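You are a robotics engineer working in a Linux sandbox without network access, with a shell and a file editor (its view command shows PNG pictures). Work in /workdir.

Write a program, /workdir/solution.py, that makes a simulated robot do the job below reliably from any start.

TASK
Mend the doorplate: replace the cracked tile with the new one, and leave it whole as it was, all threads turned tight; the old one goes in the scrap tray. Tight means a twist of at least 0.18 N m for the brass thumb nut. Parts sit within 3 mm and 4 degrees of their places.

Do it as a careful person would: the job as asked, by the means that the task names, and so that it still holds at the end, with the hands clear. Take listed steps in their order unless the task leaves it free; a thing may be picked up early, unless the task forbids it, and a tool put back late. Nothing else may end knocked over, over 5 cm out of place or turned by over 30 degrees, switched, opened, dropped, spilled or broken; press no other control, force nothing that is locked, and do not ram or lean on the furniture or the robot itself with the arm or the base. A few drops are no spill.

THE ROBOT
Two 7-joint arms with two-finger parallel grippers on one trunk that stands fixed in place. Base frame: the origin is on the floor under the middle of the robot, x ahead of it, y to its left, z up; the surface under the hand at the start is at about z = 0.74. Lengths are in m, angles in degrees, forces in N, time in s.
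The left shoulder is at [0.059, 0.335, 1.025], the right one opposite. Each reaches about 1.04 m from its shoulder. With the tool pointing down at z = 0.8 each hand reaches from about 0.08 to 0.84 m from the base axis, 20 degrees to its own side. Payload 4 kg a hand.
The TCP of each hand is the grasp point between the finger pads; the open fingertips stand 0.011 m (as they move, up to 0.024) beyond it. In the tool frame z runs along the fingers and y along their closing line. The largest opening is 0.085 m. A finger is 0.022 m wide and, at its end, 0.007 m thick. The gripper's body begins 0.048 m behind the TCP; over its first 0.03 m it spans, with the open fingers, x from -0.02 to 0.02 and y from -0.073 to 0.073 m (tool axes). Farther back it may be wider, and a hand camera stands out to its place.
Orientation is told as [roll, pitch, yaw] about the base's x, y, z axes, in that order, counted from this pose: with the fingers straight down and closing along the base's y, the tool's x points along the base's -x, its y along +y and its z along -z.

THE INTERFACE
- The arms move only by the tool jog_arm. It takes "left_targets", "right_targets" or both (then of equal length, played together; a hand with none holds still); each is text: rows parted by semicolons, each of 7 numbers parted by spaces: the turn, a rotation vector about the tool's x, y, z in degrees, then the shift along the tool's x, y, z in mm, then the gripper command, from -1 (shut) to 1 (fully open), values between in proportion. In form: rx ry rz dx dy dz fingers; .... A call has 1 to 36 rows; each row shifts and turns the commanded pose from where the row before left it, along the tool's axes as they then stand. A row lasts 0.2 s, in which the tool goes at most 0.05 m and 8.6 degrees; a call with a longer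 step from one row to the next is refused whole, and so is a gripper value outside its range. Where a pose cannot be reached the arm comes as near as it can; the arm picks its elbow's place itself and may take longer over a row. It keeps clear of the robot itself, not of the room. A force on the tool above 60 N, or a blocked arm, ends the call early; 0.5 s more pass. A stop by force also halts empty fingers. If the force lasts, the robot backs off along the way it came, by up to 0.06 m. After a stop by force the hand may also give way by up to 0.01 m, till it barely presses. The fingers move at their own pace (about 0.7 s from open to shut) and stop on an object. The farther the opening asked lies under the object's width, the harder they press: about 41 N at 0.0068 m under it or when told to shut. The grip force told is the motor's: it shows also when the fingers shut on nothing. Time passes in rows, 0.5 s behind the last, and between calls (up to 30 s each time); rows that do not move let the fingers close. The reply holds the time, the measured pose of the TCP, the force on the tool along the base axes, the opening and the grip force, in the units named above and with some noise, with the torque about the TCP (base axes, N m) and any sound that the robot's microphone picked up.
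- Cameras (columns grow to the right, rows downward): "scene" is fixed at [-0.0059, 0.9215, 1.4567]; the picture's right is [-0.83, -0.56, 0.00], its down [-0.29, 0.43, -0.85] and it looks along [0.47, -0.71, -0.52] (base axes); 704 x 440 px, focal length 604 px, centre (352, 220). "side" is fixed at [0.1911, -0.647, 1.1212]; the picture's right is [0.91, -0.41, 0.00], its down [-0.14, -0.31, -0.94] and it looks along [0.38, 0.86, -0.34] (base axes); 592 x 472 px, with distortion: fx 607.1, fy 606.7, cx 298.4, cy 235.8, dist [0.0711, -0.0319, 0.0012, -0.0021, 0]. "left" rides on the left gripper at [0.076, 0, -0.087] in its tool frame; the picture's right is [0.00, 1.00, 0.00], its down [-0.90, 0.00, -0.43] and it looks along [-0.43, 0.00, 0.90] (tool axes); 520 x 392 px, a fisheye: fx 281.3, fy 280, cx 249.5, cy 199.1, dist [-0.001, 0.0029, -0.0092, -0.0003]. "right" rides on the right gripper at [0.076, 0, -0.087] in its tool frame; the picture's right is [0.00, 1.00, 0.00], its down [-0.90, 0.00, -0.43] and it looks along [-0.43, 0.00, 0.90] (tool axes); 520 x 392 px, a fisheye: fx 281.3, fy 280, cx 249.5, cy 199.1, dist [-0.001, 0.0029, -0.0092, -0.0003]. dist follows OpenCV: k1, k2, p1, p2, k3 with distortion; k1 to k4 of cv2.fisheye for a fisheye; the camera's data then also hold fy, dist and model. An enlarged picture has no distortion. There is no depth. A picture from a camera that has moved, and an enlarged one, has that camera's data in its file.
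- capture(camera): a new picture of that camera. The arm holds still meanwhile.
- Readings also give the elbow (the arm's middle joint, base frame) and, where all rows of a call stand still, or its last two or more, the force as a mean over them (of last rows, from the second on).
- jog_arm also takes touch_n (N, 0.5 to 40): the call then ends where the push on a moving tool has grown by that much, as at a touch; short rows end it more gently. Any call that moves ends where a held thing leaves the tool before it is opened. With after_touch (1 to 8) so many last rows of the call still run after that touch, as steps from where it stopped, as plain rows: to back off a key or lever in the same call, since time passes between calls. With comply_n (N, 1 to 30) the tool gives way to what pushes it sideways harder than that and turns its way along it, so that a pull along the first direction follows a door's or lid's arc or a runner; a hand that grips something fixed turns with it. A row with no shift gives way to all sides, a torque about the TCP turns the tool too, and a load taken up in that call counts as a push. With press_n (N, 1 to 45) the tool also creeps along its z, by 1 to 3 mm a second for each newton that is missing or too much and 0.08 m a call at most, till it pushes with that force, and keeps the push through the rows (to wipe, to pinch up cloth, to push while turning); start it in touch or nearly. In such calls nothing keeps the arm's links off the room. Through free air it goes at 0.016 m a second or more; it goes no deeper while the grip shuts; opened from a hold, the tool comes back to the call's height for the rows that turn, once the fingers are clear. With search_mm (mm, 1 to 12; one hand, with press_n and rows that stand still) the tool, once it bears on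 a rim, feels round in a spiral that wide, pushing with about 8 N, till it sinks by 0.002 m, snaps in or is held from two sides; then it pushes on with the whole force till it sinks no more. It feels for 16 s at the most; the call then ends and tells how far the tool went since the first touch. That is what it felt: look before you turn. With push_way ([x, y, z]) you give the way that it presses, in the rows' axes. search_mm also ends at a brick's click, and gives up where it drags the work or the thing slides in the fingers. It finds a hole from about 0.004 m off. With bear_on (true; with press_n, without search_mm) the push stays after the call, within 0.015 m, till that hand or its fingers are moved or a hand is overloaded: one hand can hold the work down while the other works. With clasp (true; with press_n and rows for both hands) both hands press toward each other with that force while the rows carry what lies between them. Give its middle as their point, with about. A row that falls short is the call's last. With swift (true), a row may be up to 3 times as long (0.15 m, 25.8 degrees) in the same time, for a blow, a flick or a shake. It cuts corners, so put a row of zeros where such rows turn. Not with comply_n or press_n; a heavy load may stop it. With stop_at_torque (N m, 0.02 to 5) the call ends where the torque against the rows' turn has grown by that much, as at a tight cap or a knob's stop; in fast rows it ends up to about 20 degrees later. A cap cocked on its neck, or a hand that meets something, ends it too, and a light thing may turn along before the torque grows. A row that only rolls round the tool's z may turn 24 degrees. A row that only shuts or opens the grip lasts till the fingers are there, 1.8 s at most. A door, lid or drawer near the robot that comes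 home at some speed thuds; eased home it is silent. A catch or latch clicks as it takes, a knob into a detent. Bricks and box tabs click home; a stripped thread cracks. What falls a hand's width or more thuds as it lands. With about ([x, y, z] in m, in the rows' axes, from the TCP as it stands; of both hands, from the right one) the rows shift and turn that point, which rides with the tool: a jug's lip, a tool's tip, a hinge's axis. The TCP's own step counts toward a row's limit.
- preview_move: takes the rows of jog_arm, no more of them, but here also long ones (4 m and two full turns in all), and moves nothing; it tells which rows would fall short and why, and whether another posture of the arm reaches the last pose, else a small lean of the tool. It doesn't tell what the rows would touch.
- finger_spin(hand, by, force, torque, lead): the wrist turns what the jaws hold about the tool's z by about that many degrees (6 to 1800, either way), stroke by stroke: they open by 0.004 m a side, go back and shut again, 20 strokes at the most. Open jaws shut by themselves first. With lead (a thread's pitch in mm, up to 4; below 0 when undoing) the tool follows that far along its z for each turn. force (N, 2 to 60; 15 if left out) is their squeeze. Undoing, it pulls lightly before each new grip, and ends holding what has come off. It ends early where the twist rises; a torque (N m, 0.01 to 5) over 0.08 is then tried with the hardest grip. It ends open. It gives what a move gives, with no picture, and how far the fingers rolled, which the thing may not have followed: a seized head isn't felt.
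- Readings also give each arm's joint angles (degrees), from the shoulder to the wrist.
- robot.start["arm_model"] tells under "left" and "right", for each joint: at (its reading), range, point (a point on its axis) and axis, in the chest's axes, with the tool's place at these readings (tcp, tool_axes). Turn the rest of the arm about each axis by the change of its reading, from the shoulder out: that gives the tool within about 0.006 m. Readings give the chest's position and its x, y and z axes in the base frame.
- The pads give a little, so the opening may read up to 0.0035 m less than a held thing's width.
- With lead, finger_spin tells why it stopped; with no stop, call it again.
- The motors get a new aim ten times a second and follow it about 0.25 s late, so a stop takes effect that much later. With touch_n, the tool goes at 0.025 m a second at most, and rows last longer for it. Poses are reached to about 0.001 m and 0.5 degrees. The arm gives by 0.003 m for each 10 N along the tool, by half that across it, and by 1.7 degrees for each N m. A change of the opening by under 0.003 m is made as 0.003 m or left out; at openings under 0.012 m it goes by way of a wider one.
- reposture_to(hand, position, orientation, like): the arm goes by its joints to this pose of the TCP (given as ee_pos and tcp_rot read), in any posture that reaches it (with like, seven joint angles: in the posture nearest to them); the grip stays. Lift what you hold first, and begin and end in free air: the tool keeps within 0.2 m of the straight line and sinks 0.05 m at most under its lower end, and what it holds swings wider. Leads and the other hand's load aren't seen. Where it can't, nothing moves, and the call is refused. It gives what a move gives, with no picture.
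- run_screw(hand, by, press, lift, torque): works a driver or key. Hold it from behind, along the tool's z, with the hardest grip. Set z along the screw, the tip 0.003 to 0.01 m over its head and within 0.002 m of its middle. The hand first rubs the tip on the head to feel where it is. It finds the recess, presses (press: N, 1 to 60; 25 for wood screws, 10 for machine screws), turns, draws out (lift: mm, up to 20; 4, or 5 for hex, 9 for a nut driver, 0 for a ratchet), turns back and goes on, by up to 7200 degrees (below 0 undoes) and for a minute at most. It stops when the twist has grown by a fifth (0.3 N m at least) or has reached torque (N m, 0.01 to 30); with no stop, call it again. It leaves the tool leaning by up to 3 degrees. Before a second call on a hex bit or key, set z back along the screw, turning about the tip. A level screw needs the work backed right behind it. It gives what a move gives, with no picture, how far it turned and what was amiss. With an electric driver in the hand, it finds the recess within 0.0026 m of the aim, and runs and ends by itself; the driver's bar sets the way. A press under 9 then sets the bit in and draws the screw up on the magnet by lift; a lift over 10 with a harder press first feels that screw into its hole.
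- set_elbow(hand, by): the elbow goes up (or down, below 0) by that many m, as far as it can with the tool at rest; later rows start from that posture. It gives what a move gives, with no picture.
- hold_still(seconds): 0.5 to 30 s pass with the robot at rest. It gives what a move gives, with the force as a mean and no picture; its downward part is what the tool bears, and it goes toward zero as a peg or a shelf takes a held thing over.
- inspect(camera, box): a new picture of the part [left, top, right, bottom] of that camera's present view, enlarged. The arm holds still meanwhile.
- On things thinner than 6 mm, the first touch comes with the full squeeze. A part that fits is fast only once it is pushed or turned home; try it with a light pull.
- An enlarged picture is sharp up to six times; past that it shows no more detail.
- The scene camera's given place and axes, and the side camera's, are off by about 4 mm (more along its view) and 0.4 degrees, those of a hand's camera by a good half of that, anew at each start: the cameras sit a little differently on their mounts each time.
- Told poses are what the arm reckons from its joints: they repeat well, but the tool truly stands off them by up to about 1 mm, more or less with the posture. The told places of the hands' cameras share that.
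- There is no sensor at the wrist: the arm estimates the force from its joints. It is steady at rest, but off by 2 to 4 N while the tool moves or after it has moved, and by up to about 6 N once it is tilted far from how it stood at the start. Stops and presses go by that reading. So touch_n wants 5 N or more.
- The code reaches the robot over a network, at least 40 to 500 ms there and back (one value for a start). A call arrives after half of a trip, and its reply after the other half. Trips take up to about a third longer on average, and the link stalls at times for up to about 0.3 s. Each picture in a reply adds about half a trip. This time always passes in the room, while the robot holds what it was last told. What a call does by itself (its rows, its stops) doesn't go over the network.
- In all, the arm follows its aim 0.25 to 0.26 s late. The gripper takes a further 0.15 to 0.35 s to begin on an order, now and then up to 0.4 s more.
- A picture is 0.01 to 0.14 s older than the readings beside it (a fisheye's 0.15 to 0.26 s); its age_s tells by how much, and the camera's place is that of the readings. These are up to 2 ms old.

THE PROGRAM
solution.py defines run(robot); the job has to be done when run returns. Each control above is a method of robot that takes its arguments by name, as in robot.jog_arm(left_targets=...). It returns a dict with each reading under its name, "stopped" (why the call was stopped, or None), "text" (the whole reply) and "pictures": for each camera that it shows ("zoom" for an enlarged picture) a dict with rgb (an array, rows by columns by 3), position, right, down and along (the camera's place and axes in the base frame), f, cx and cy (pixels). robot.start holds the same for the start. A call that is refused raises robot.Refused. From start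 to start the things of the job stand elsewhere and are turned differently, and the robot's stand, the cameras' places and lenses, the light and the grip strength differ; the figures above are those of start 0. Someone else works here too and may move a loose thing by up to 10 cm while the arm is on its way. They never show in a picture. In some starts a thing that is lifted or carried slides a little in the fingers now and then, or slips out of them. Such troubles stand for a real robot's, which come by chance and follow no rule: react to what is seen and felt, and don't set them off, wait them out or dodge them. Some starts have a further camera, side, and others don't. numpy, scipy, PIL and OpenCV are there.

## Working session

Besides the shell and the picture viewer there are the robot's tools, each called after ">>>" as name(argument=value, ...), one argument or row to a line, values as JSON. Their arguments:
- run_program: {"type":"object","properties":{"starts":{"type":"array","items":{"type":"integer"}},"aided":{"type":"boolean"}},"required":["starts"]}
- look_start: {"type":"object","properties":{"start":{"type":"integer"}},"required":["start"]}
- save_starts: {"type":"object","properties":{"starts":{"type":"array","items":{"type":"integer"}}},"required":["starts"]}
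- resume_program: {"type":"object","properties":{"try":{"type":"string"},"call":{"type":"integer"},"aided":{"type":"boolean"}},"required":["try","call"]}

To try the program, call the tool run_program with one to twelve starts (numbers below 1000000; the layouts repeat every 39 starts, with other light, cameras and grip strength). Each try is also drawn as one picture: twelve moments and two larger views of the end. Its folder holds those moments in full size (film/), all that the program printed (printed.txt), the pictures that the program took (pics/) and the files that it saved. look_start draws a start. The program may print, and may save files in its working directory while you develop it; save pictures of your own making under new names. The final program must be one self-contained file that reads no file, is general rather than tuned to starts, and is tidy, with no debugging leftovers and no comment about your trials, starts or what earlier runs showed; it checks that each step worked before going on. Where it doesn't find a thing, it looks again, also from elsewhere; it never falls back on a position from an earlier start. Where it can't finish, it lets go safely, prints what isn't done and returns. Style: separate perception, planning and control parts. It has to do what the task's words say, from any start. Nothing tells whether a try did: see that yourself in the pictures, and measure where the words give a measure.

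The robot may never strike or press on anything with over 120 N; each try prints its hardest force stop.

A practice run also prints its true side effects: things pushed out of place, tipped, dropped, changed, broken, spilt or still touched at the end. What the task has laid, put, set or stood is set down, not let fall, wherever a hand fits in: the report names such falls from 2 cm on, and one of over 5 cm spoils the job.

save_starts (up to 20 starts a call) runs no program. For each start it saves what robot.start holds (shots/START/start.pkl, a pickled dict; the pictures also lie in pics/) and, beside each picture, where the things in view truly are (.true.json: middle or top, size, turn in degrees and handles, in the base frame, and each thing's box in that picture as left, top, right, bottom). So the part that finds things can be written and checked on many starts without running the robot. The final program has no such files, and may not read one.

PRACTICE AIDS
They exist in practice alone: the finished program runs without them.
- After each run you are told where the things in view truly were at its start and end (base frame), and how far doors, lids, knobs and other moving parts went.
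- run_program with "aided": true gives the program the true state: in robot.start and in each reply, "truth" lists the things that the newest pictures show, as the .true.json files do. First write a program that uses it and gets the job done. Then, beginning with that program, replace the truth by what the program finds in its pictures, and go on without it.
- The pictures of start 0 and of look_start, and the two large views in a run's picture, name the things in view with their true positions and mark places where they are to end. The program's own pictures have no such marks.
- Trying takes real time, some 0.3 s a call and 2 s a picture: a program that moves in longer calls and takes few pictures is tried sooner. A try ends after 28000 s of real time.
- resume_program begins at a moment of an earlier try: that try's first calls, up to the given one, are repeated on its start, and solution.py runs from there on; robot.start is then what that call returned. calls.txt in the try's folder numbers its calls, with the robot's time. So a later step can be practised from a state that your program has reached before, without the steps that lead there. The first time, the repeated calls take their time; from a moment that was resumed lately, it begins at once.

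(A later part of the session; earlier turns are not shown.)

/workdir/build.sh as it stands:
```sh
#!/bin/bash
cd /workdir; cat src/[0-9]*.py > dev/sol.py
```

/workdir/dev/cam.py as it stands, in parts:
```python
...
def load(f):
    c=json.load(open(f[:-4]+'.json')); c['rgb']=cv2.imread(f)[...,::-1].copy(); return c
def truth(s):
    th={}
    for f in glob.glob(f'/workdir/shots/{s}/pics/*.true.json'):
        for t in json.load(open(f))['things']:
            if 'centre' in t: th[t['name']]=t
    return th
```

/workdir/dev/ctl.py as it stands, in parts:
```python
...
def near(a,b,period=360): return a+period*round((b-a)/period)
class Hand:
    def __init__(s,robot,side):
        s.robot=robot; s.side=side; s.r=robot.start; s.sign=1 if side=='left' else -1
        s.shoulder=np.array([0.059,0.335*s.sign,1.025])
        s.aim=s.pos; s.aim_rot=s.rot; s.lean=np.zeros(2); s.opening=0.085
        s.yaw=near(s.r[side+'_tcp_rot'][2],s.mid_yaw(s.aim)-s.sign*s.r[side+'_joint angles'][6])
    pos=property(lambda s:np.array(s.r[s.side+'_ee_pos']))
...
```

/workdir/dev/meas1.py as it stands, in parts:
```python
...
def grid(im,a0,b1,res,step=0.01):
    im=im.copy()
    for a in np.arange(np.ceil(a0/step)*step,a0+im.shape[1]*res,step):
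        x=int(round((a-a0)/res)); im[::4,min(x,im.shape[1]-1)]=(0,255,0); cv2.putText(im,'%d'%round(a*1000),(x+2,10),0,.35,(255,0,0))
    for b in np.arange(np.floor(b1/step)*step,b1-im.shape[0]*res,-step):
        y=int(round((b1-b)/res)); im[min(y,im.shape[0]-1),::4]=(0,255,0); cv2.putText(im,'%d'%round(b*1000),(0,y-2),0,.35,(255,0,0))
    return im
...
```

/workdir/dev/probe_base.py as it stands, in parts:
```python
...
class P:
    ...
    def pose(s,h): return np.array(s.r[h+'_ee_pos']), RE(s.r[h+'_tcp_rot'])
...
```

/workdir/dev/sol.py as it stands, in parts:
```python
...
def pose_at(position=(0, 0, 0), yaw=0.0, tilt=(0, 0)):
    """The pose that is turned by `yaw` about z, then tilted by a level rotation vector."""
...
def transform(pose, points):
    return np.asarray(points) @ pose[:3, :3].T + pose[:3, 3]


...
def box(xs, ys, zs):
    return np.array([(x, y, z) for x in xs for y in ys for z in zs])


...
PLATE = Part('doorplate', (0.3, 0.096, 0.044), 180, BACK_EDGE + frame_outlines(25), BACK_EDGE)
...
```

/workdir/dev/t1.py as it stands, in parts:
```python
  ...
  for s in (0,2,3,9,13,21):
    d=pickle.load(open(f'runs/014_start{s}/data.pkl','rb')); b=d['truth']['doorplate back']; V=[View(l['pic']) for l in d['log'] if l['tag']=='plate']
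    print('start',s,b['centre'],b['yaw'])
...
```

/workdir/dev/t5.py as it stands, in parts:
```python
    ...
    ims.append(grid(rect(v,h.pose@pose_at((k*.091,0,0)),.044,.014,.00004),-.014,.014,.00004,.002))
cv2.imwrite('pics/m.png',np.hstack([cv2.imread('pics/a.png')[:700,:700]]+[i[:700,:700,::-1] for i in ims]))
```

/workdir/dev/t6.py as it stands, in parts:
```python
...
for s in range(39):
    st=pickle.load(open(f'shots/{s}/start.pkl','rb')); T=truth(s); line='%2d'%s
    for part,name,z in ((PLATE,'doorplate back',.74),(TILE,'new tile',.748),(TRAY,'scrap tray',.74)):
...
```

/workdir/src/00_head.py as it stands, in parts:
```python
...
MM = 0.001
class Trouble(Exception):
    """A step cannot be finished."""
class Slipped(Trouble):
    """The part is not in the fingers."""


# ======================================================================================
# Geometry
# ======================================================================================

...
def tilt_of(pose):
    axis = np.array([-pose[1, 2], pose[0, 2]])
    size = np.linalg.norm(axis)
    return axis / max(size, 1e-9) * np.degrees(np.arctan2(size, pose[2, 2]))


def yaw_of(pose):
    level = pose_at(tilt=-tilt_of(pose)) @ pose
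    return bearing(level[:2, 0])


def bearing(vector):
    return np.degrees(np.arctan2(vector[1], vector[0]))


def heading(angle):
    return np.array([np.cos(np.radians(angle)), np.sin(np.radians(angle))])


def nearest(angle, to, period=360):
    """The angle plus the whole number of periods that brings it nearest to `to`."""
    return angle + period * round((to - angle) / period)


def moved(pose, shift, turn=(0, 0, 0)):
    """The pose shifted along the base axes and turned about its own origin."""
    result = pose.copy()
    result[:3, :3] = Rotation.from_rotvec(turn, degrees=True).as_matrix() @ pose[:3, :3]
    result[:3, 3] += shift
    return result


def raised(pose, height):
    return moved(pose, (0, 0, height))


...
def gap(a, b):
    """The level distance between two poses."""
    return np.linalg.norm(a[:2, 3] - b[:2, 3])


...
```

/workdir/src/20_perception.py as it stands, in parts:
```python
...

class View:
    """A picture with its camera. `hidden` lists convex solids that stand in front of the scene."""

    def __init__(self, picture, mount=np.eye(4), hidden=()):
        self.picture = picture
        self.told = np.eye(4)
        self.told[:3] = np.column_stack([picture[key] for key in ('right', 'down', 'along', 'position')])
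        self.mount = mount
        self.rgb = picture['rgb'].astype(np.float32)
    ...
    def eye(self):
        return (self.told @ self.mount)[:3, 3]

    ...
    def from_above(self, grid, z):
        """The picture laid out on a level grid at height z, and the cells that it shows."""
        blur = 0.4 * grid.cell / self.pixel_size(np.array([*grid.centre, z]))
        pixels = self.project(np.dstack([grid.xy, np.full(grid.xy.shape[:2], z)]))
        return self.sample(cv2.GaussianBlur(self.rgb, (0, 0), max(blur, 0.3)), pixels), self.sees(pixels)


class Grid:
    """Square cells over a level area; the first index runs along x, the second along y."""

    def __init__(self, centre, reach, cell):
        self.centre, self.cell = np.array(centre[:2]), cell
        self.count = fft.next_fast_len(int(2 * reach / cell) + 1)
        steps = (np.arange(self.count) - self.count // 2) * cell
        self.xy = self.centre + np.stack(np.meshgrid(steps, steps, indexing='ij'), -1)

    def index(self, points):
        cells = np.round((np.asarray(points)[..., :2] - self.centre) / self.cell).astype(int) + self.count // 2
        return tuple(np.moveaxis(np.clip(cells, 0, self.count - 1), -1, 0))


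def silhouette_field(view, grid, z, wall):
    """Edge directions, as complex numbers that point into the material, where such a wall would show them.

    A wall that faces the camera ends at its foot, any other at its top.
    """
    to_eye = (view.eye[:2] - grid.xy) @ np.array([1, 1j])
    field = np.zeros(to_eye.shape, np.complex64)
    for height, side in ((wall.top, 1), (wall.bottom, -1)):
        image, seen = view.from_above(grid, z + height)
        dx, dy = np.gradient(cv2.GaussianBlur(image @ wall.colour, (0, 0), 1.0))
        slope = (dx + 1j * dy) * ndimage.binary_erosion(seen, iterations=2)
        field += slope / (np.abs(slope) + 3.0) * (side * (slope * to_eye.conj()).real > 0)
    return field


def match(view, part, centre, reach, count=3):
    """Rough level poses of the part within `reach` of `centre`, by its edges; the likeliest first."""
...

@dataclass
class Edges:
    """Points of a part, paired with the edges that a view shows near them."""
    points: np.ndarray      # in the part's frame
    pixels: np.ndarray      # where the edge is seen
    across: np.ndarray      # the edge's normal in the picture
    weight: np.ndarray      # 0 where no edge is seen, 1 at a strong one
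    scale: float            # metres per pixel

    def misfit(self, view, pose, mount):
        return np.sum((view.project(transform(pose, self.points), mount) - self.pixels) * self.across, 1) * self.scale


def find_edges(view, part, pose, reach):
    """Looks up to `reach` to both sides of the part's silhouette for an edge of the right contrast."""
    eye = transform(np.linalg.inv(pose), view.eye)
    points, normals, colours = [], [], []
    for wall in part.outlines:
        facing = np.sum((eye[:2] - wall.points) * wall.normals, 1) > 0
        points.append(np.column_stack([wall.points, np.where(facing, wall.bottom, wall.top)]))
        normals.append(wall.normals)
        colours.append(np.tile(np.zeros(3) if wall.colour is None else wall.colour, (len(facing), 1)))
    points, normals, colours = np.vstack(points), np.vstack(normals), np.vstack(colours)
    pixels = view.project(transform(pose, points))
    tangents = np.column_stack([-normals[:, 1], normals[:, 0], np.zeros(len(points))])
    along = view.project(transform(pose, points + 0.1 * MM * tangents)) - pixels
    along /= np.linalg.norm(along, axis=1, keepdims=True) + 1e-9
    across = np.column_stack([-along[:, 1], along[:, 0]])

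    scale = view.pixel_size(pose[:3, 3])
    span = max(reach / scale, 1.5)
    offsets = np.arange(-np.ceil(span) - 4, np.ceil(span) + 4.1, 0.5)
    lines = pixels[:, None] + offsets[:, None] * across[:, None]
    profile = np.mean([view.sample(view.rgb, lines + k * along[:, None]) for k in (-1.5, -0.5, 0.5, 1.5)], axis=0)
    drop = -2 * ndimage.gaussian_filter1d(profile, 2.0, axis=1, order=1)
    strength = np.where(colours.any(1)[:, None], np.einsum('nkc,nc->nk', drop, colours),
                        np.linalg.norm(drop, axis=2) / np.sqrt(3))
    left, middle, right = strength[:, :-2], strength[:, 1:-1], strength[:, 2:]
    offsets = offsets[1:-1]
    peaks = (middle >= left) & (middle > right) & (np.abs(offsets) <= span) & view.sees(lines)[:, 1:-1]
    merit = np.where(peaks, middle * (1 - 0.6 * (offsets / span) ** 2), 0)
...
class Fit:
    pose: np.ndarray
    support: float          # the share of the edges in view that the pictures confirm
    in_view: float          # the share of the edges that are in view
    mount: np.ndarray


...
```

```bash
cd /workdir && cat >> src/20_perception.py <<'E'
def bare_table(view, grid, plate):
    """The cells that show plain table joined to that around the plate, and the cells that the view shows at all.

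    Things and the table's rim have sharp edges, which shadows and patches of sun have not.
    """
    image, seen = view.from_above(grid, plate[2, 3])
    tone = np.log(image + 10)
    fine, coarse = (np.linalg.norm(np.gradient(cv2.GaussianBlur(tone, (0, 0), blur), axis=(0, 1)), axis=0).max(-1)
                    for blur in (0.7, 2.0))
    plain = ndimage.binary_erosion(seen & (fine - 1.5 * coarse < 0.008) & (coarse < 0.07), iterations=3)
    distance = distance_from(grid, PLATE, plate)
    around = plain & (distance > 0.015) & (distance < 0.06)
    if not around.any():
        return around, around
    tint = tone - np.median(tone[around], axis=0)
    plain &= (np.abs(tint[..., 0] - tint[..., 2]) < 0.35) & (tint[..., 1] > -0.9)
    regions, _ = ndimage.label(plain)
    joined = np.isin(regions, regions[around & plain])
    return ndimage.binary_dilation(joined, iterations=3), ndimage.binary_erosion(seen, iterations=2)


def distance_from(grid, part, pose):
    """How far each cell is from the part's footprint."""
    local = np.abs((grid.xy - pose[:2, 3]) @ pose[:2, :2]) - np.array(part.size[:2]) / 2
    return np.linalg.norm(np.maximum(local, 0), axis=-1)


E
cat > src/25_hand_shape.py <<'E'
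def finger_reach(opening):
    """How far the fingertips stand beyond the TCP; they swing on links as they shut."""
    return np.sqrt(0.0575 ** 2 - (0.037 - (0.085 - opening) / 2) ** 2) - 0.033


def gripper_solids(pose, opening):
    """Convex solids that cover the gripper as its own camera sees it. The pose has z up the fingers."""
    solids = [box((-0.03, 0.024), (-0.075, 0.075), (0.046, 0.08))]
    for side in (-1, 1):
        inner, tip = side * (opening / 2 - 0.001), -finger_reach(opening) - 0.001
        solids.append(box((-0.012, 0.012), (inner, inner + side * 0.016), (tip, tip + 0.04)))
        solids.append(np.vstack([box((-0.015, 0.015), (inner, inner + side * 0.03), (tip + 0.035,)),
                                 box((-0.021, 0.021), (side * 0.01, side * 0.08), (0.05,))]))
    return [transform(pose, solid) for solid in solids]


E
./build.sh; cat > dev/t7.py <<'E'
from t1 import *
from cam import truth
def handpose(st,c): 
    P=np.eye(4); P[:3,:3]=Rotation.from_euler('xyz',st[c+'_tcp_rot'],degrees=True).as_matrix(); P[:3,3]=st[c+'_ee_pos']; return P
ims=[]
for s in range(39):
    st=pickle.load(open(f'shots/{s}/start.pkl','rb')); T=truth(s); b=T['doorplate back']; P=pose_at([*b['centre'][:2],.74],b['yaw'])
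    g=Grid(P[:2,3],.4,.003); yes=0; seen=0; pic=0
    for c in ('right','left'):
        v=View(st['pictures'][c],hidden=gripper_solids(handpose(st,c),.085)); a,b_=bare_table(v,g,P); yes=yes+(a&b_); seen=seen+b_
        im,ok=v.from_above(g,.74); pic=pic+im*ok[...,None]/2
    pic=pic.copy(); pic[...,1]+=yes*35; pic[...,0]+=(seen-yes)*35
    im=np.clip(pic,0,255).astype('u1')[::-1,::-1].copy(); cv2.putText(im,str(s),(5,20),0,0.6,(255,255,0),2); ims.append(im)
ims+=[ims[0]*0]*3
cv2.imwrite('pics/m.png',np.vstack([np.hstack(ims[i*7:i*7+7]) for i in range(6)])[...,::-1])
E
python3 dev/t7.py
```

```text
(no output)
```

View /workdir/pics/m.png

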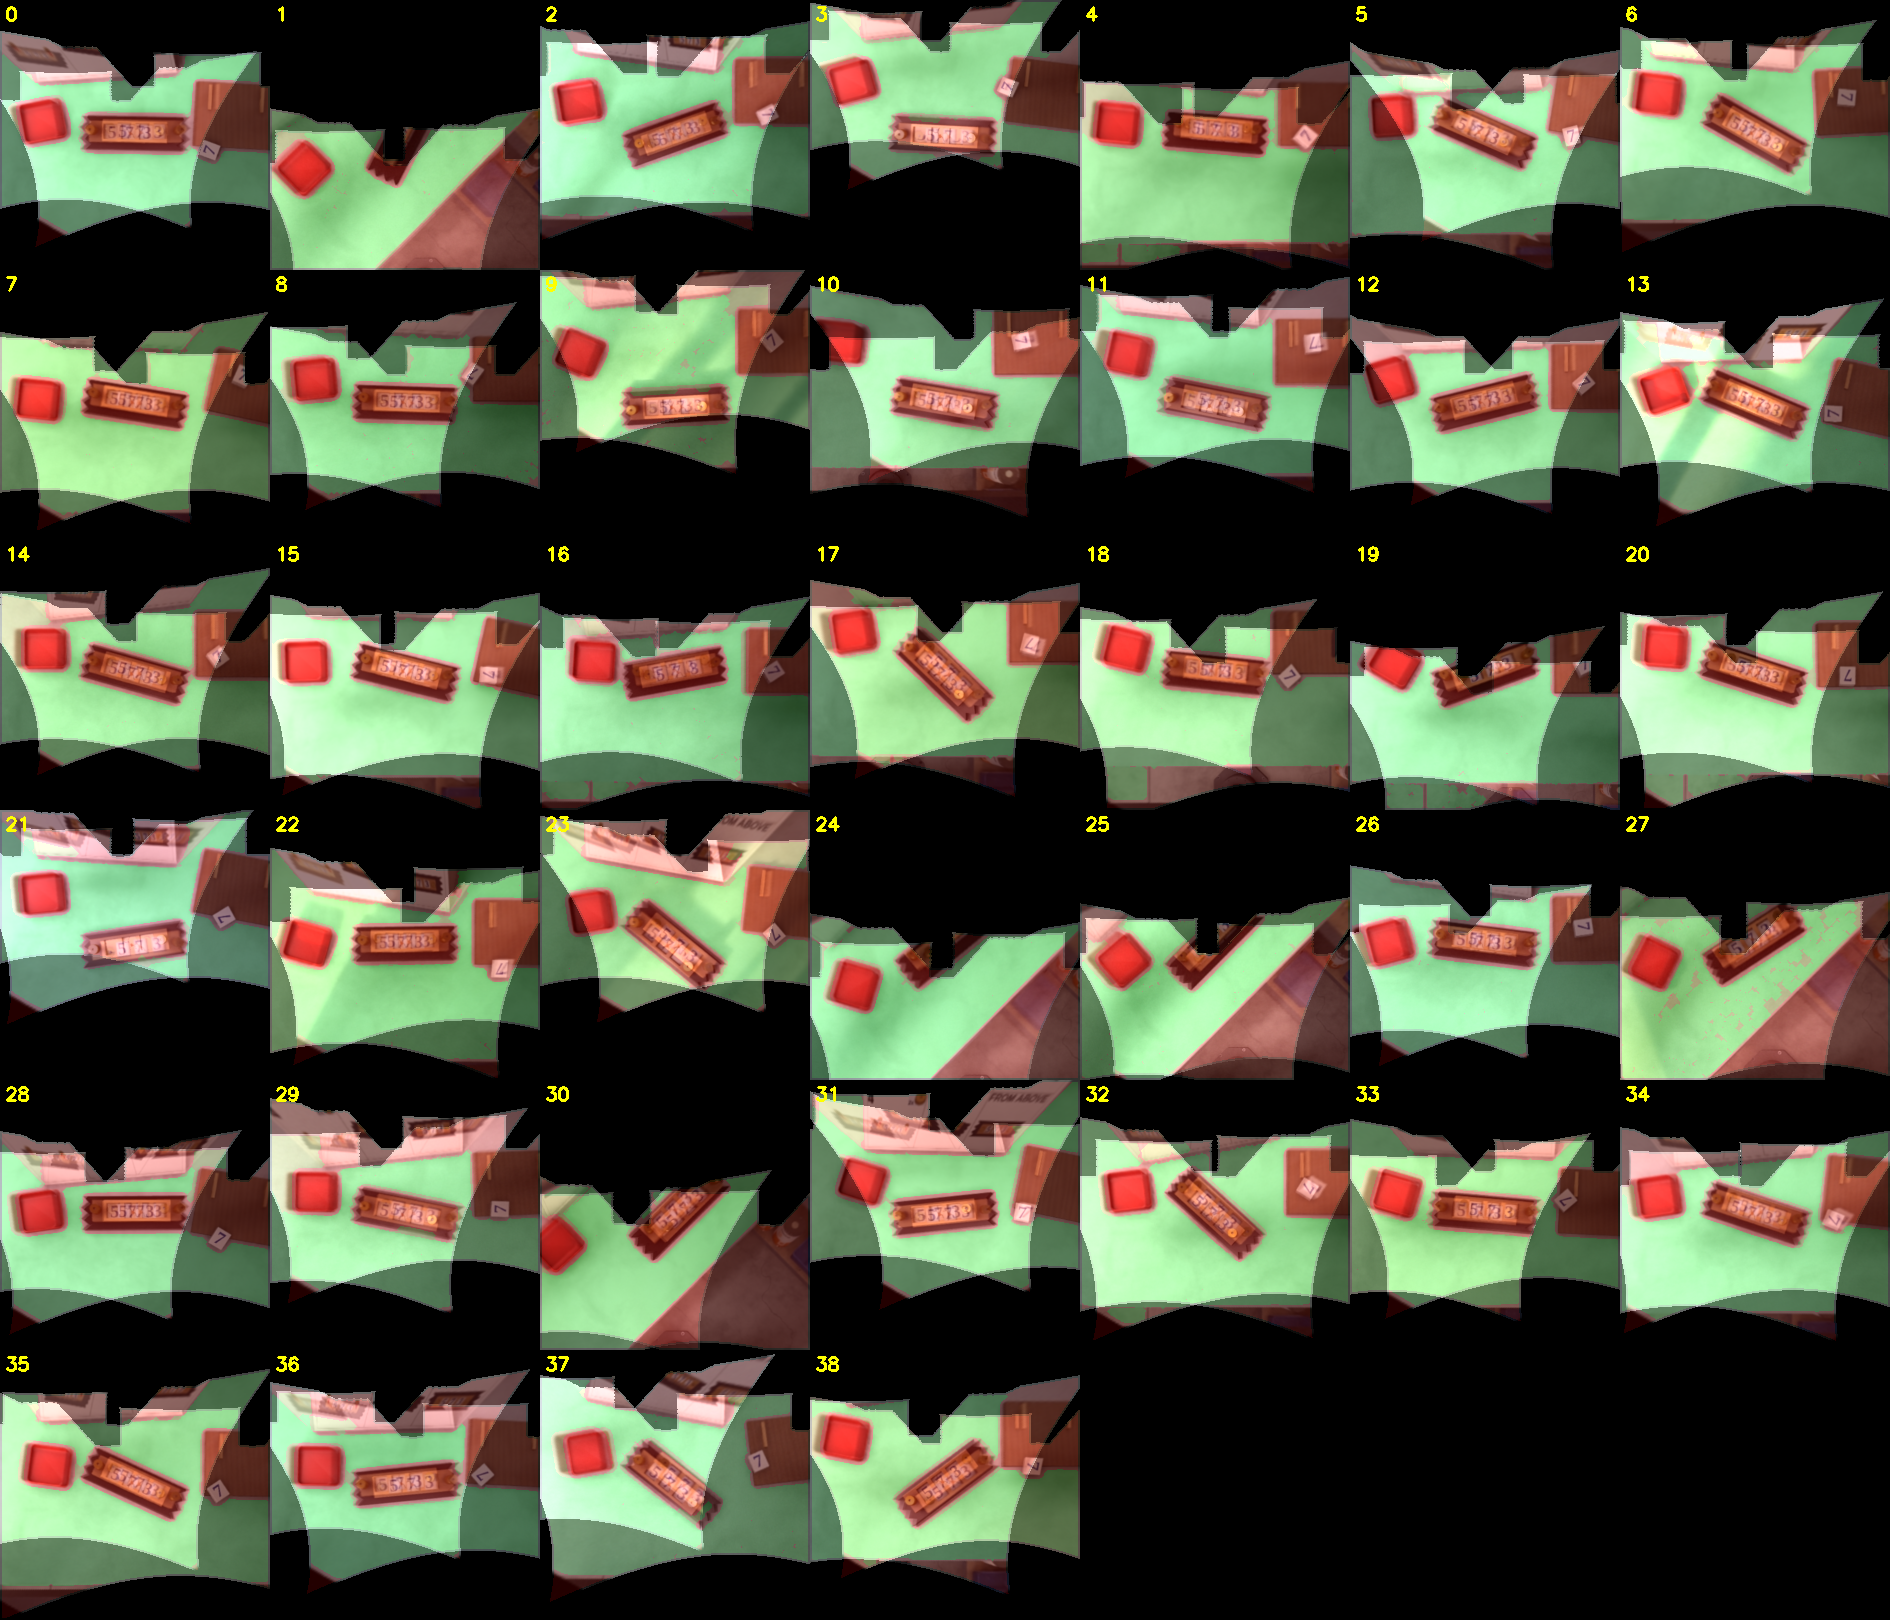

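```bash
cd /workdir && rm src/25_hand_shape.py && cat > src/10_parts.py <<'E'
# ======================================================================================
# Shapes. A part's origin is under its middle, with x along the plate and y up the digits.
# A hand's origin is its TCP, with z up the fingers, y across them and the camera towards -x.
# ======================================================================================

BRIGHT = np.array([1, 1, 1]) / 3        # weights of red, green and blue by which a part
WARM = np.array([1, 0, -1]) / 1.5       # stands out from what lies around it
RED = np.array([1, -1, 0]) / 1.5

TABLE_Z = 0.74
BACK_TOP = 16 * MM                      # heights over the plate's underside
POCKET_FLOOR = 12 * MM
FRAME_SEAT = 25 * MM
NUT_SEAT = 33 * MM
STUD_TOP = 44 * MM
POCKETS_X = (-49 * MM, 0, 49 * MM)
STUDS_X = (-91 * MM, 91 * MM)
THREAD_PITCH = 1 * MM
THREAD_TURNS = 6
NUT_FLATS = 30                          # the pads lie well on the knurl at every such turn
TRAY_FLOOR = 4 * MM


@dataclass(eq=False)
class Outline:
    """The upright wall of a polygon: points along it, and normals that point out of the material."""
    points: np.ndarray
    normals: np.ndarray
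    bottom: float
    top: float
    colour: np.ndarray      # None where the edge may be of either contrast


@dataclass(eq=False)
class Part:
    name: str
    size: tuple             # length, width, height
    symmetry: int           # the turn that leaves its look unchanged; 0 for a round part
    rough: list             # the outlines by which it is found
    outlines: list          # the outlines by which it is measured
    tips: float = 0.0       # how high over its underside the fingertips hold it

    def hull(self, pose, margin=0.0):
        x, y, z = np.array(self.size) / 2 + margin
        return transform(pose, box((-x, x), (-y, y), (-margin, 2 * z - margin)))


def outline(corners_mm, bottom_mm, top_mm, colour, step_mm=2.0, hole=False):
    """Samples a polygon whose corners run anticlockwise."""
    corners = np.array(corners_mm, float)
    points, normals = [], []
    for start, end in zip(corners, np.roll(corners, -1, axis=0)):
        length = np.linalg.norm(end - start)
        count = max(1, round(length / step_mm))
        for share in (np.arange(count) + 0.5) / count:
            points.append(start + share * (end - start))
            normals.append(np.array([end[1] - start[1], start[0] - end[0]]) / length)
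    return Outline(np.array(points) * MM, np.array(normals) * (-1 if hole else 1),
                   bottom_mm * MM, top_mm * MM, colour)


def rectangle(length, width, x=0.0):
    return [(x + length / 2 * a, width / 2 * b) for a, b in ((1, -1), (1, 1), (-1, 1), (-1, -1))]


def circle(diameter, x=0.0, sides=48):
    return [(x, 0) + diameter / 2 / np.cos(np.pi / sides) * heading(360 * k / sides) for k in range(sides)]


def frame_edges(seat_mm):
    walls = (seat_mm + 0.4, seat_mm + 8, WARM, 3)
    return [outline(rectangle(214, 58), *walls)] + [outline(rectangle(38, 42, x / MM), *walls, hole=True)
                                                    for x in POCKETS_X]


ZIGZAG = [(144.9, -48), (128.9, -32), (149.9, -16), (131.3, 0), (149.6, 16), (130.8, 32), (147.2, 48)]
SEVEN = [(-8.2, -16.6), (-2.4, -16.6), (10.5, 14.6), (10.5, 16.5), (-10.65, 16.5), (-10.65, 7.15),
         (-8.6, 7.15), (-7.5, 11.05), (5.5, 11.05)]

BACK_EDGES = [outline(ZIGZAG + [(-x, -y) for x, y in ZIGZAG], 0, 16, -BRIGHT, 3)]
PLATE_EDGES = BACK_EDGES + frame_edges(25)
BARE_EDGES = BACK_EDGES + [outline(circle(18, x / MM), 25, 25, WARM) for x in STUDS_X]
DIGIT_EDGES = [outline(SEVEN, 13, 13, -WARM, 1)]
TILE_EDGES = DIGIT_EDGES + [outline(rectangle(44, 50), 1, 12, BRIGHT)]
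NUT_FACE = [outline(circle(24), 15, 15, None), outline(circle(6.4, sides=24), 15, 15, None)]
TRAY_EDGES = [outline(rectangle(120, 110), 2, 24, RED, 4)]

PLATE = Part('doorplate', (0.3, 0.096, 0.044), 180, PLATE_EDGES, PLATE_EDGES)
BARE_PLATE = Part('doorplate', PLATE.size, 180, BARE_EDGES, BARE_EDGES)
BACK = Part('doorplate', PLATE.size, 180, BACK_EDGES, BACK_EDGES)
FRAME = Part('tile frame', (0.214, 0.058, 0.008), 180, frame_edges(0), frame_edges(0), 1.5 * MM)
NEW_TILE = Part('new tile', (0.044, 0.05, 0.013), 360, TILE_EDGES, TILE_EDGES, 6 * MM)
OLD_TILE = Part('cracked tile', NEW_TILE.size, 360, TILE_EDGES, TILE_EDGES, NEW_TILE.tips)
DIGIT = Part('digit', NEW_TILE.size, 360, DIGIT_EDGES, DIGIT_EDGES)
NUT = Part('thumb nut', (0.025, 0.025, 0.015), 0, [outline(circle(25.5), 5, 14, WARM)], NUT_FACE, 6 * MM)
STUD_TIP = Part('stud', (0.006, 0.006, 0), 0, [], [outline(circle(4, sides=24), 0, 0, None)])
TRAY = Part('scrap tray', (0.12, 0.11, 0.024), 180, TRAY_EDGES, TRAY_EDGES)

FINGER_WIDTH = 22 * MM
FULL_OPENING = 85 * MM


def finger_reach(opening):
    """How far the fingertips stand beyond the TCP; they swing on links as they shut."""
    return np.sqrt(0.0575 ** 2 - (0.037 - (FULL_OPENING - opening) / 2) ** 2) - 0.033


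def gripper_solids(pose, opening):
    """Convex solids that cover the gripper as its own camera sees it."""
    solids = [box((-0.024, 0.024), (-0.075, 0.075), (0.046, 0.08))]
    for side in (-1, 1):
        inner, tip = side * (opening / 2 - 0.0005), -finger_reach(opening) - 0.001
        solids.append(box((-0.012, 0.012), (inner, inner + side * 0.016), (tip, tip + 0.04)))
        solids.append(np.vstack([box((-0.015, 0.015), (inner, inner + side * 0.03), (tip + 0.04,)),
                                 box((-0.021, 0.021), (side * 0.012, side * 0.08), (0.05,))]))
    return [transform(pose, solid) for solid in solids]


E
python3 - <<'E'
p='src/20_perception.py'; s=open(p).read()
i=s.index('class View:'); j=s.index('class Grid:')
s=s[:i]+'''class Camera:
    """A lens, the pose that the robot tells for it, and how it truly sits relative to that pose."""

    def __init__(self, picture, mount=np.eye(4)):
        self.picture = picture
        self.told = np.eye(4)
        self.told[:3] = np.column_stack([picture[key] for key in ('right', 'down', 'along', 'position')])
        self.mount = mount

    @property
    def eye(self):
        return (self.told @ self.mount)[:3, 3]

    def mounted(self, mount):
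        other = copy.copy(self)
        other.mount = mount
        return other

    def project(self, points):
        """Pixel coordinates of points; those that the lens cannot see land far outside the picture."""
        pose = self.told @ self.mount
        x, y, z = np.moveaxis((points - pose[:3, 3]) @ pose[:3, :3], -1, 0)
        lens, dist = self.picture.get('model'), self.picture.get('dist')
        if lens == 'fisheye':
            radius = np.maximum(np.hypot(x, y), 1e-9)
            angle = np.arctan2(radius, z)
            scale = angle * np.polyval([*dist[::-1], 1], np.minimum(angle, 1.2) ** 2) / radius
            a, b = x * scale, y * scale
        else:
            a, b = x / np.maximum(z, 0.01), y / np.maximum(z, 0.01)
            if dist is not None:
                k1, k2, p1, p2, k3 = dist
                square = np.minimum(a * a + b * b, 0.8)
                scale = np.polyval([k3, k2, k1, 1], square)
                a, b = (a * scale + 2 * p1 * a * b + p2 * (square + 2 * a * a),
                        b * scale + 2 * p2 * a * b + p1 * (square + 2 * b * b))
        f = self.picture['f']
        pixels = np.stack([f * a + self.picture['cx'], self.picture.get('fy', f) * b + self.picture['cy']], -1)
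        return np.clip(pixels, -20000, 20000)

    def pixel_size(self, point):
        return np.linalg.norm(point - self.eye) / self.picture['f']

    def box_around(self, points):
        """The part of the picture that holds the points: left, top, right, bottom."""
        pixels = self.project(points)
        size = np.array(self.picture['rgb'].shape[1::-1])
        low, high = np.clip(pixels.min(0), 0, size), np.clip(pixels.max(0), 0, size)
        half = np.maximum((high - low) / 2, 35)
        middle = np.clip((low + high) / 2, half, size - half)
        return [int(value) for value in (*(middle - half), *(middle + half))]


class View(Camera):
    """A picture to measure in. `hidden` lists convex solids that stand in front of the scene."""

    def __init__(self, picture, mount=np.eye(4), hidden=()):
        super().__init__(picture, mount)
        self.rgb = picture['rgb'].astype(np.float32)
        self.clear = np.zeros(self.rgb.shape[:2], np.uint8)
        self.clear[3:-3, 3:-3] = 1
        for solid in hidden:
            self.hide(solid)

    def hide(self, solid):
        shares = np.linspace(0, 1, 5)[:, None, None, None]
        pixels = self.project((shares * solid + (1 - shares) * solid[:, None]).reshape(-1, 3))
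        cv2.fillConvexPoly(self.clear, cv2.convexHull(pixels.astype(np.int32)), 0)

    @staticmethod
    def sample(image, pixels):
        return cv2.remap(image, pixels.astype(np.float32), None, cv2.INTER_LINEAR, borderMode=cv2.BORDER_REPLICATE)

    def sees(self, pixels):
        return self.sample(self.clear, pixels) > 0

    def from_above(self, grid, z):
        """The picture laid out on a level grid at height z, and the cells that it shows."""
        blur = 0.4 * grid.cell / self.pixel_size(np.array([*grid.centre, z]))
        pixels = self.project(np.dstack([grid.xy, np.full(grid.xy.shape[:2], z)]))
        return self.sample(cv2.GaussianBlur(self.rgb, (0, 0), max(blur, 0.3)), pixels), self.sees(pixels)


'''+s[j:]
i=s.index('    def index(self'); j=s.index('def silhouette_field')
s=s[:i]+'''    def distance_from(self, part, pose):
        """How far each cell is from the part's footprint."""
        beyond = np.abs((self.xy - pose[:2, 3]) @ pose[:2, :2]) - np.array(part.size[:2]) / 2
        return np.linalg.norm(np.maximum(beyond, 0), axis=-1)


'''+s[j:]
s=s.replace('''    def misfit(self, view, pose, mount):
        return np.sum((view.project(transform(pose, self.points), mount) - self.pixels) * self.across, 1) * self.scale''','''    def misfit(self, view, pose):
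        return np.sum((view.project(transform(pose, self.points)) - self.pixels) * self.across, 1) * self.scale''')
i=s.index('@dataclass\nclass Fit')
s=s[:i]+'''@dataclass
class Fit:
    pose: np.ndarray
    support: float          # the share of the edges in view that the pictures confirm
    in_view: float          # the share of the edges that are in view
    mount: np.ndarray

    @property
    def good(self):
        return self.support > 0.55 and self.in_view > 0.12


# How far a guess may be off along, and about, the part's own x, y and z.
KNOWN = (2 * MM, 2 * MM, 0.7 * MM, 0.15, 0.15, 2)
LYING = (10 * MM, 10 * MM, 1 * MM, 0.3, 0.3, 10)
LOOSE = (10 * MM, 10 * MM, 10 * MM, 15, 15, 15)
HELD = (5 * MM, 2 * MM, 3 * MM, 1, 8, 1)
MOUNT_PLAY = (3 * MM, 3 * MM, 3 * MM, 0.3, 0.3, 0.3)


def fit(views, part, guess, play, reach=4 * MM, calibrate=False):
    """Refines a pose till the part's edges lie on those in the views.

    With `calibrate`, the way that the camera sits on its mount is refined as well.
    """
    spread = np.array([*play, *(MOUNT_PLAY if calibrate else ())])

    def unpack(state):
        change = state * spread
        pose = guess @ moved(np.eye(4), change[:3], change[3:6])
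        if not calibrate:
            return pose, views
        return pose, [view.mounted(moved(np.eye(4), change[6:9], change[9:])) for view in views]

    def misfit(state):
        pose, cameras = unpack(state)
        return np.concatenate([edges.misfit(camera, pose) for camera, edges in zip(cameras, pairs)])

    state = np.zeros(len(spread))
    for search in reach * np.array([1, 0.7, 0.45, 0.3, 0.2, 0.2]):
        pose, cameras = unpack(state)
        pairs = [find_edges(camera, part, pose, max(search, 0.6 * MM)) for camera in cameras]
        strength = np.concatenate([edges.weight for edges in pairs])
        noise = np.concatenate([np.full(len(edges.weight), np.hypot(0.1 * MM, 0.3 * edges.scale)) for edges in pairs])
        for _ in range(4):
            residual = misfit(state)
            slopes = np.column_stack([misfit(state + 1e-3 * unit) - residual for unit in np.eye(len(state))]) / 1e-3
            weight = strength / (1 + (residual / np.maximum(search / 4, noise)) ** 2) ** 2 / noise ** 2 / 8
            state = state - np.linalg.solve(slopes.T @ (slopes * weight[:, None]) + np.eye(len(state)),
                                            slopes.T @ (weight * residual) + state)
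    confirmed = strength * (np.abs(misfit(state)) < 3 * noise)
    total = len(views) * sum(len(wall.points) for wall in part.outlines)
    pose, cameras = unpack(state)
    return Fit(pose, confirmed.sum() / max(len(confirmed), 1), len(confirmed) / total, cameras[0].mount)


def turned_like(part, pose, guess):
    """Of the poses in which the part looks the same, the one that is turned most like the guess."""
    yaw = nearest(yaw_of(pose), yaw_of(guess), part.symmetry) if part.symmetry else yaw_of(guess)
    return pose_at(pose[:3, 3], yaw, tilt_of(pose))


def measure(view, part, guess, play, reach=15 * MM):
    """The pose of the part within `reach` of the guess, or None if the view does not show it there."""
    best = fit([view], part, guess, play)
    if best.support < 0.9:
        for _, pose in match(view, part, guess[:3, 3], reach, 2):
            start = turned_like(part, pose_at(pose[:3, 3], yaw_of(pose), tilt_of(guess)), guess)
            other = fit([view], part, start, play)
            if other.good and other.support > best.support + 0.05:
                best = other
    return best.pose if best.good else None


def is_chipped(view, tile):
    """Whether the tile shows the brown chip where its cracks meet."""
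    def warmth(x, y):
        patch = box(x + np.linspace(-2, 2, 5), y + np.linspace(-2, 2, 5), (13,)) * MM
        return np.median(view.sample(view.rgb, view.project(transform(tile, patch))[None]) @ WARM)

    return warmth(0, 0) - warmth(-12, -5) > 10


def find_seven(views, plate):
    """The plate's pose with y up its digits, and the x of the pocket that holds the seven."""
    choices = [(plate @ pose_at(yaw=turn), x) for turn in (0, 180) for x in POCKETS_X]
    scores = [fit(views, DIGIT, pose @ pose_at((x, 0, POCKET_FLOOR)), KNOWN, 2 * MM).support for pose, x in choices]
    if max(scores) < 1.4 * sorted(scores)[-2]:
        raise Trouble('the digits of the doorplate cannot be read')
    return choices[int(np.argmax(scores))]


def bare_table(view, grid, plate):
    """The cells that show plain table joined to that around the plate, and the cells that the view shows at all.

    Things and the table's rim have sharp edges, which shadows and patches of sun have not.
    """
    image, seen = view.from_above(grid, plate[2, 3])
    tone = np.log(image + 10)
    fine, coarse = (np.linalg.norm(np.gradient(cv2.GaussianBlur(tone, (0, 0), blur), axis=(0, 1)), axis=0).max(-1)
                    for blur in (0.7, 2.0))
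    distance = grid.distance_from(PLATE, plate)
    around = seen & (distance > 0.02) & (distance < 0.08)
    if not around.any():
        return around, around
    grain = 0.004 + 1.3 * np.percentile(fine[seen], 30)
    tint = tone - np.median(tone[around], axis=0)
    plain = seen & (fine - 1.5 * coarse < grain) & (coarse < 0.07)
    plain = ndimage.binary_erosion(plain, iterations=3) & (np.abs(tint @ WARM) < 0.23) & (tint[..., 1] > -0.9)
    regions, _ = ndimage.label(plain)
    joined = np.isin(regions, regions[around & plain])
    seen = ndimage.binary_erosion(seen, iterations=3)
    return ndimage.binary_dilation(joined, iterations=3) & seen, seen


'''
open(p,'w').write(s)
E
cat > src/30_planning.py <<'E'
# ======================================================================================
# Planning
# ======================================================================================

SIDES = {'right': -1, 'left': 1}
WRIST = 0.31                # from the TCP back to the wrist
ARM_LENGTH = 0.728          # from the shoulder to the wrist, with the elbow not quite straight
UPRIGHT_REACH = 0.695       # from the shoulder to where an upright hand can both look and work
ROLL_RANGE = 180            # how far the hand turns to either side of its middle yaw
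LOOK_HEIGHT = 0.055         # how far over a grasp the hand takes its last look
CARRY_HEIGHT = 0.054        # of a carried part over the table: just clear of the nuts


def shoulder(side):
    return np.array([0.059, 0.335 * SIDES[side], 1.025])


def reaches(side, pose):
    return np.linalg.norm(transform(pose, (0, 0, WRIST)) - shoulder(side)) <= ARM_LENGTH


def span(side, points):
    """The level distance from the shoulder to points."""
    return np.linalg.norm(np.asarray(points)[..., :2] - shoulder(side)[:2], axis=-1)


def middle_yaw(side, position):
    """The hand's yaw at this place with its last joint in the middle of its range."""
    return bearing(position - shoulder(side)) + 180 * SIDES[side]


def twist_of(side, pose):
    return abs(nearest(yaw_of(pose) - middle_yaw(side, pose[:3, 3]), 0))


def backed_off(pose, distance):
    return pose @ pose_at((0, 0, distance))


def within_reach(side, pose):
    """The hand pose, drawn towards the shoulder if need be."""
    while not reaches(side, pose):
        pose = moved(pose, (*(-0.005 * heading(bearing(pose[:3, 3] - shoulder(side)))), 0))
    return pose


@dataclass
class Grasp:
    """A way to hold a part."""
    width: float
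    hand: np.ndarray        # the hand's pose in the part's frame
    skew: float = 0.0       # how far the shutting fingers have to turn the part
    plain: bool = True      # upright and across the part, as it has to be held to be fitted


def plain_grasp(part, turn=0):
    return Grasp(part.size[1], pose_at((0, 0, part.tips + finger_reach(part.size[1])), turn))


def leaning_grasp(part, turn, lean, skew):
    """A grasp for a part beyond upright reach: one corner of each pad dips beside it."""
    width = part.size[0 if turn % 180 else 1]
    corner = pose_at((0, 0, 2.5 * MM), turn) @ pose_at(tilt=(0, lean))
    return Grasp(width, corner @ pose_at((-FINGER_WIDTH / 2, 0, finger_reach(width))), skew, False)


def grasp_pose(pose, grasp):
    return pose @ pose_at(yaw=grasp.skew) @ grasp.hand


def choose_grasp(side, part, pose, goal=None):
    """The easiest grasp that this hand reaches, or None."""
    def twist(grasp):
        return max(twist_of(side, place @ grasp.hand) for place in (pose, pose if goal is None else goal))

    grasps = sorted((plain_grasp(part, turn) for turn in (0, 180)), key=twist)
    if part is not FRAME:
        ways = [(turn, lean, skew) for turn in (0, 90, 180, 270) for lean in range(10, 61, 5)
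                for skew in range(-30, 31, 5)]
        grasps += [leaning_grasp(part, *way) for way in sorted(ways, key=lambda way: way[1] + abs(way[2]))]
    for grasp in grasps:
        hand = grasp_pose(pose, grasp)
        if reaches(side, backed_off(hand, LOOK_HEIGHT)) and reaches(side, raised(hand, CARRY_HEIGHT)):
            return grasp
    return None


class Table:
    """Where the table is bare, as several views agree on it."""

    def __init__(self, views, plate):
        self.grid = Grid(plate[:2, 3], 0.42, 3 * MM)
        self.z = plate[2, 3]
        bare, seen = np.sum([bare_table(view, self.grid, plate) for view in views], axis=0)
        self.free = (bare > 0.5 * seen) | (self.grid.distance_from(PLATE, plate) < 0.025)

    def strike_out(self, part, pose):
        self.free &= self.grid.distance_from(part, pose) > 0.02

    def spot(self, part, near, sides, others, yaws, room=0.025, works=((0, 0, 0),)):
        """The pose nearest to `near` that leaves room around the part and lets the hands reach its `works` points."""
        headroom = ndimage.distance_transform_edt(self.free) * self.grid.cell
        free = self.free.copy()
        for other, pose in others:
            free &= self.grid.distance_from(other, pose) > 0
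        best, best_cost = None, np.inf
        for yaw in yaws:
            turn = pose_at(yaw=yaw)
            stamp = Grid((0, 0), max(part.size) / 2 + 2 * room, self.grid.cell).distance_from(part, turn) <= room
            fits = cv2.erode(free.astype(np.uint8), stamp.astype(np.uint8), borderValue=0) > 0
            for side in sides:
                for point in transform(turn, works):
                    distance = span(side, self.grid.xy + point[:2])
                    fits &= (distance < UPRIGHT_REACH - 0.015) & (distance > 0.3)
            cost = np.linalg.norm(self.grid.xy - near[:2, 3], axis=-1) + 3 * np.maximum(0.1 - headroom, 0)
            cost = np.where(fits, cost + abs(yaw - yaws[0]) * 0.5 * MM, np.inf)
            if cost.min() < best_cost:
                cell = np.unravel_index(np.argmin(cost), cost.shape)
                best, best_cost = pose_at([*self.grid.xy[cell], self.z], yaw), cost.min()
        if best is None:
            raise Trouble(f'there is no free place for the {part.name}')
        return best


E
cat > src/40_control.py <<'E'
# ======================================================================================
# Control
# ======================================================================================

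TOOL_AXES = np.diag([-1.0, 1.0, -1.0])      # the robot's tool axes in the hand's frame
SQUEEZE = 8 * MM                            # shutting this far under a part's width gives the full grip


class Hand:
    """One arm with its gripper and camera."""

    def __init__(self, robot, side):
        self.robot, self.side = robot, side
        self.reading = robot.start
        self.aim = self.pose                # the pose that the rows have led to
        roll = SIDES[side] * self.reading[f'{side}_joint angles'][6]
        self.yaw = nearest(yaw_of(self.aim), middle_yaw(side, self.aim[:3, 3]) - roll)      # counted without wrapping
        self.opening = FULL_OPENING
        self.camera = Camera(robot.start['pictures'][side])
        self.camera_place = np.linalg.inv(self.pose) @ self.camera.told
        self.calibrated = False
        self.part = None                    # what it holds, by which grasp, and that part's pose in the hand
        self.grasp = None
        self.hold = None

    @property
    def pose(self):
        pose = pose_at(self.reading[f'{self.side}_ee_pos'])
        pose[:3, :3] = Rotation.from_euler('xyz', self.reading[f'{self.side}_tcp_rot'], degrees=True).as_matrix()
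        return pose

    @property
    def width(self):
        return self.reading[f'{self.side}_grip_width']

    @property
    def part_pose(self):
        return self.pose @ self.hold

    def wait(self):
        self.reading = self.robot.hold_still(seconds=0.5)

    def torque(self):
        """The torque on the hand about the vertical, read at rest."""
        self.wait()
        return self.reading[f'{self.side}_ft_torque'][2]

    def look(self, points=None):
        """A view of the points, enlarged; without points, the whole view."""
        self.wait()
        self.camera.told = self.pose @ self.camera_place
        picture = take_picture(self.robot, self.side, self.camera, points)
        return View(picture, self.camera.mount, gripper_solids(self.pose, self.width))

    def row_to(self, pose):
        """The row that takes the aim to the pose, as exactly as the robot reads it."""
        step = np.linalg.inv(self.aim) @ pose
        turn = np.round(Rotation.from_matrix(step[:3, :3]).as_rotvec(degrees=True), 1)
        return self.row(turn, np.round(step[:3, 3] / MM, 1))

    def row(self, turn=(0, 0, 0), shift_mm=(0, 0, 0)):
        self.aim = self.aim @ moved(np.eye(4), np.multiply(shift_mm, MM), turn)
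        numbers = [*TOOL_AXES @ turn, *TOOL_AXES @ shift_mm]
        return ' '.join(f'{number:.1f}' for number in numbers) + f' {2 * self.opening / FULL_OPENING - 1:.3f}'

    def send(self, rows, **stops):
        """Plays the rows and returns whether one of the given stops ended them early."""
        stopped = None
        while rows and not stopped:
            self.reading = self.robot.jog_arm(**{f'{self.side}_targets': ';'.join(rows[:36])}, **stops)
            rows, stopped = rows[36:], self.reading['stopped']
        if stopped:
            self.take_stock(stopped, expected=bool(stops))
        self.check_hold()
        return bool(stopped)

    def take_stock(self, stopped, expected):
        """After a stop, the robot goes on from where the hand stands."""
        self.aim = self.pose
        self.yaw = nearest(yaw_of(self.aim), self.yaw_by_joint())
        if not expected:
            self.wait()
            self.check_hold()
            raise Blocked(f'the {self.side} hand was stopped: {stopped}')

    def yaw_by_joint(self):
        return middle_yaw(self.side, self.pose[:3, 3]) - SIDES[self.side] * self.reading[f'{self.side}_joint angles'][6]

    def check_hold(self):
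        if self.part and self.width < self.grasp.width - 5 * MM:
            part, self.part = self.part, None
            raise Slipped(f'the {part.name} slipped out of the fingers')

    def move(self, goal, step=40 * MM, **stops):
        """Goes to the goal in a straight line, turning whichever way the wrist allows."""
        middle = middle_yaw(self.side, goal[:3, 3])
        yaw = nearest(yaw_of(goal), self.yaw)
        if abs(yaw - middle) > ROLL_RANGE + (15 if abs(yaw - self.yaw) < 15 else 0):
            yaw = nearest(yaw, middle)
        start = np.array([*self.aim[:3, 3], self.yaw, *tilt_of(self.aim)])
        change = np.array([*goal[:3, 3], yaw, *tilt_of(goal)]) - start
        count = int(max(np.linalg.norm(change[:3]) / step, np.linalg.norm(change[3:]) / 8)) + 1
        ways = [start + change * (k + 1) / count for k in range(count)]
        self.yaw = yaw
        return self.send([self.row_to(pose_at(way[:3], way[3], way[4:])) for way in ways], **stops)

    def go(self, goal, step=40 * MM):
        """Moves through free air and checks that the hand got there."""
        self.move(goal, step)
        miss = np.linalg.norm(self.pose[:3, 3] - goal[:3, 3])
        if miss > 1.5 * MM:
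            self.wait()
            self.aim[:3, 3] = self.pose[:3, 3]
            self.move(goal, step)
            if np.linalg.norm(self.pose[:3, 3] - goal[:3, 3]) > 8 * MM:
                raise Blocked(f'the {self.side} hand cannot reach its goal')

    def travel(self, goal, height):
        """Goes up, over and down to the goal, with the TCP no lower than `height` on the way."""
        for pose in (self.aim, goal):
            if pose[2, 3] < height - 3 * MM and gap(self.aim, goal) > 10 * MM:
                self.go(raised(pose, height - pose[2, 3]))
        self.go(goal)

    def settle(self, goal):
        """Brings the hand within a fraction of a millimetre of the goal, sideways."""
        self.go(goal, 10 * MM)
        for _ in range(6):
            miss = goal[:3, 3] - self.pose[:3, 3]
            if np.linalg.norm(miss[:2]) < 0.25 * MM:
                return
            self.aim[:2, 3] -= miss[:2] * 0.7
            self.move(goal)

    def feel(self, goal):
        """Creeps towards the goal till the hand touches something; returns how far short it stopped."""
        self.move(goal, 2 * MM, touch_n=5)
        return self.pose[2, 3] - goal[2, 3]

    def wiggle(self, radius):
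        """Leans lightly on what it touches and circles once, so that a chamfer can take hold."""
        centre = raised(self.aim, -1 * MM)
        turns = [moved(centre, (*radius * heading(angle), 0)) for angle in range(0, 405, 45)]
        self.send([self.row_to(pose) for pose in [centre, *turns, centre]])

    def roll(self, angle, rise=0.0, step=23.0, **stops):
        """Turns about the fingers' axis, rising evenly; returns whether one of the stops ended it."""
        count = int(abs(angle) / step) + 1
        turns, rises = (np.diff(np.round(np.linspace(0, total, count + 1), 1)) for total in (angle, rise / MM))
        self.yaw += angle
        return self.send([self.row((0, 0, turn), (0, 0, up)) for turn, up in zip(turns, rises)], **stops)

    def set_opening(self, opening):
        self.opening = min(opening, FULL_OPENING)
        self.send([self.row()])

    def shut_on(self, part, grasp):
        self.set_opening(grasp.width - SQUEEZE)
        if abs(self.width - grasp.width + 1 * MM) > 3.5 * MM:
            raise Slipped(f'the fingers did not get hold of the {part.name}')
        self.part, self.grasp, self.hold = part, grasp, np.linalg.inv(grasp.hand)

    def let_go(self, room=14 * MM):
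        self.part = None
        self.set_opening(self.width + room)

    def rest(self):
        """Draws the hand up and back, out of the other one's way."""
        place = shoulder(self.side) + (0.25, 0, -0.03)
        twist = np.clip(self.yaw - middle_yaw(self.side, self.aim[:3, 3]), -160, 160)
        self.go(within_reach(self.side, raised(self.aim, max(TABLE_Z + 0.16 - self.aim[2, 3], 0))))
        self.go(pose_at(place, middle_yaw(self.side, place) + twist))


def take_picture(robot, name, camera, points=None):
    if points is None:
        return robot.capture(camera=name)['pictures'][name]
    return robot.inspect(camera=name, box=camera.box_around(points))['pictures']['zoom']


E
python3 - <<'E'
p='/workdir/src/00_head.py'; s=open(p).read()
s=s.replace('''    """The part is not in the fingers."""
''','''    """The part is not in the fingers."""


class Blocked(Trouble):
    """The hand met something, or could not get where it was sent."""
''')
open(p,'w').write(s)
E
grep -h -i -E "stopped|touch" runs/01[0-3]_start0/printed.txt | sed 's/[-0-9.]\+/N/g' | sort | uniq -c | sort -rn | head -12 | cut -c1-300
```

```text
     23 jog_arm{'touch_n': N} t N [N, N, N] [N, N, N] F [N, N, N] T [N, N, N] w N N ["stopped in row N (right hand): the force on the tool changed by as much as was asked; the commanded pose now lies on the row's line, as far along as t"]
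      3 jog_arm{'touch_n': N} t N [N, N, N] [N, N, N] F [N, N, N] T [N, N, N] w N N []
```

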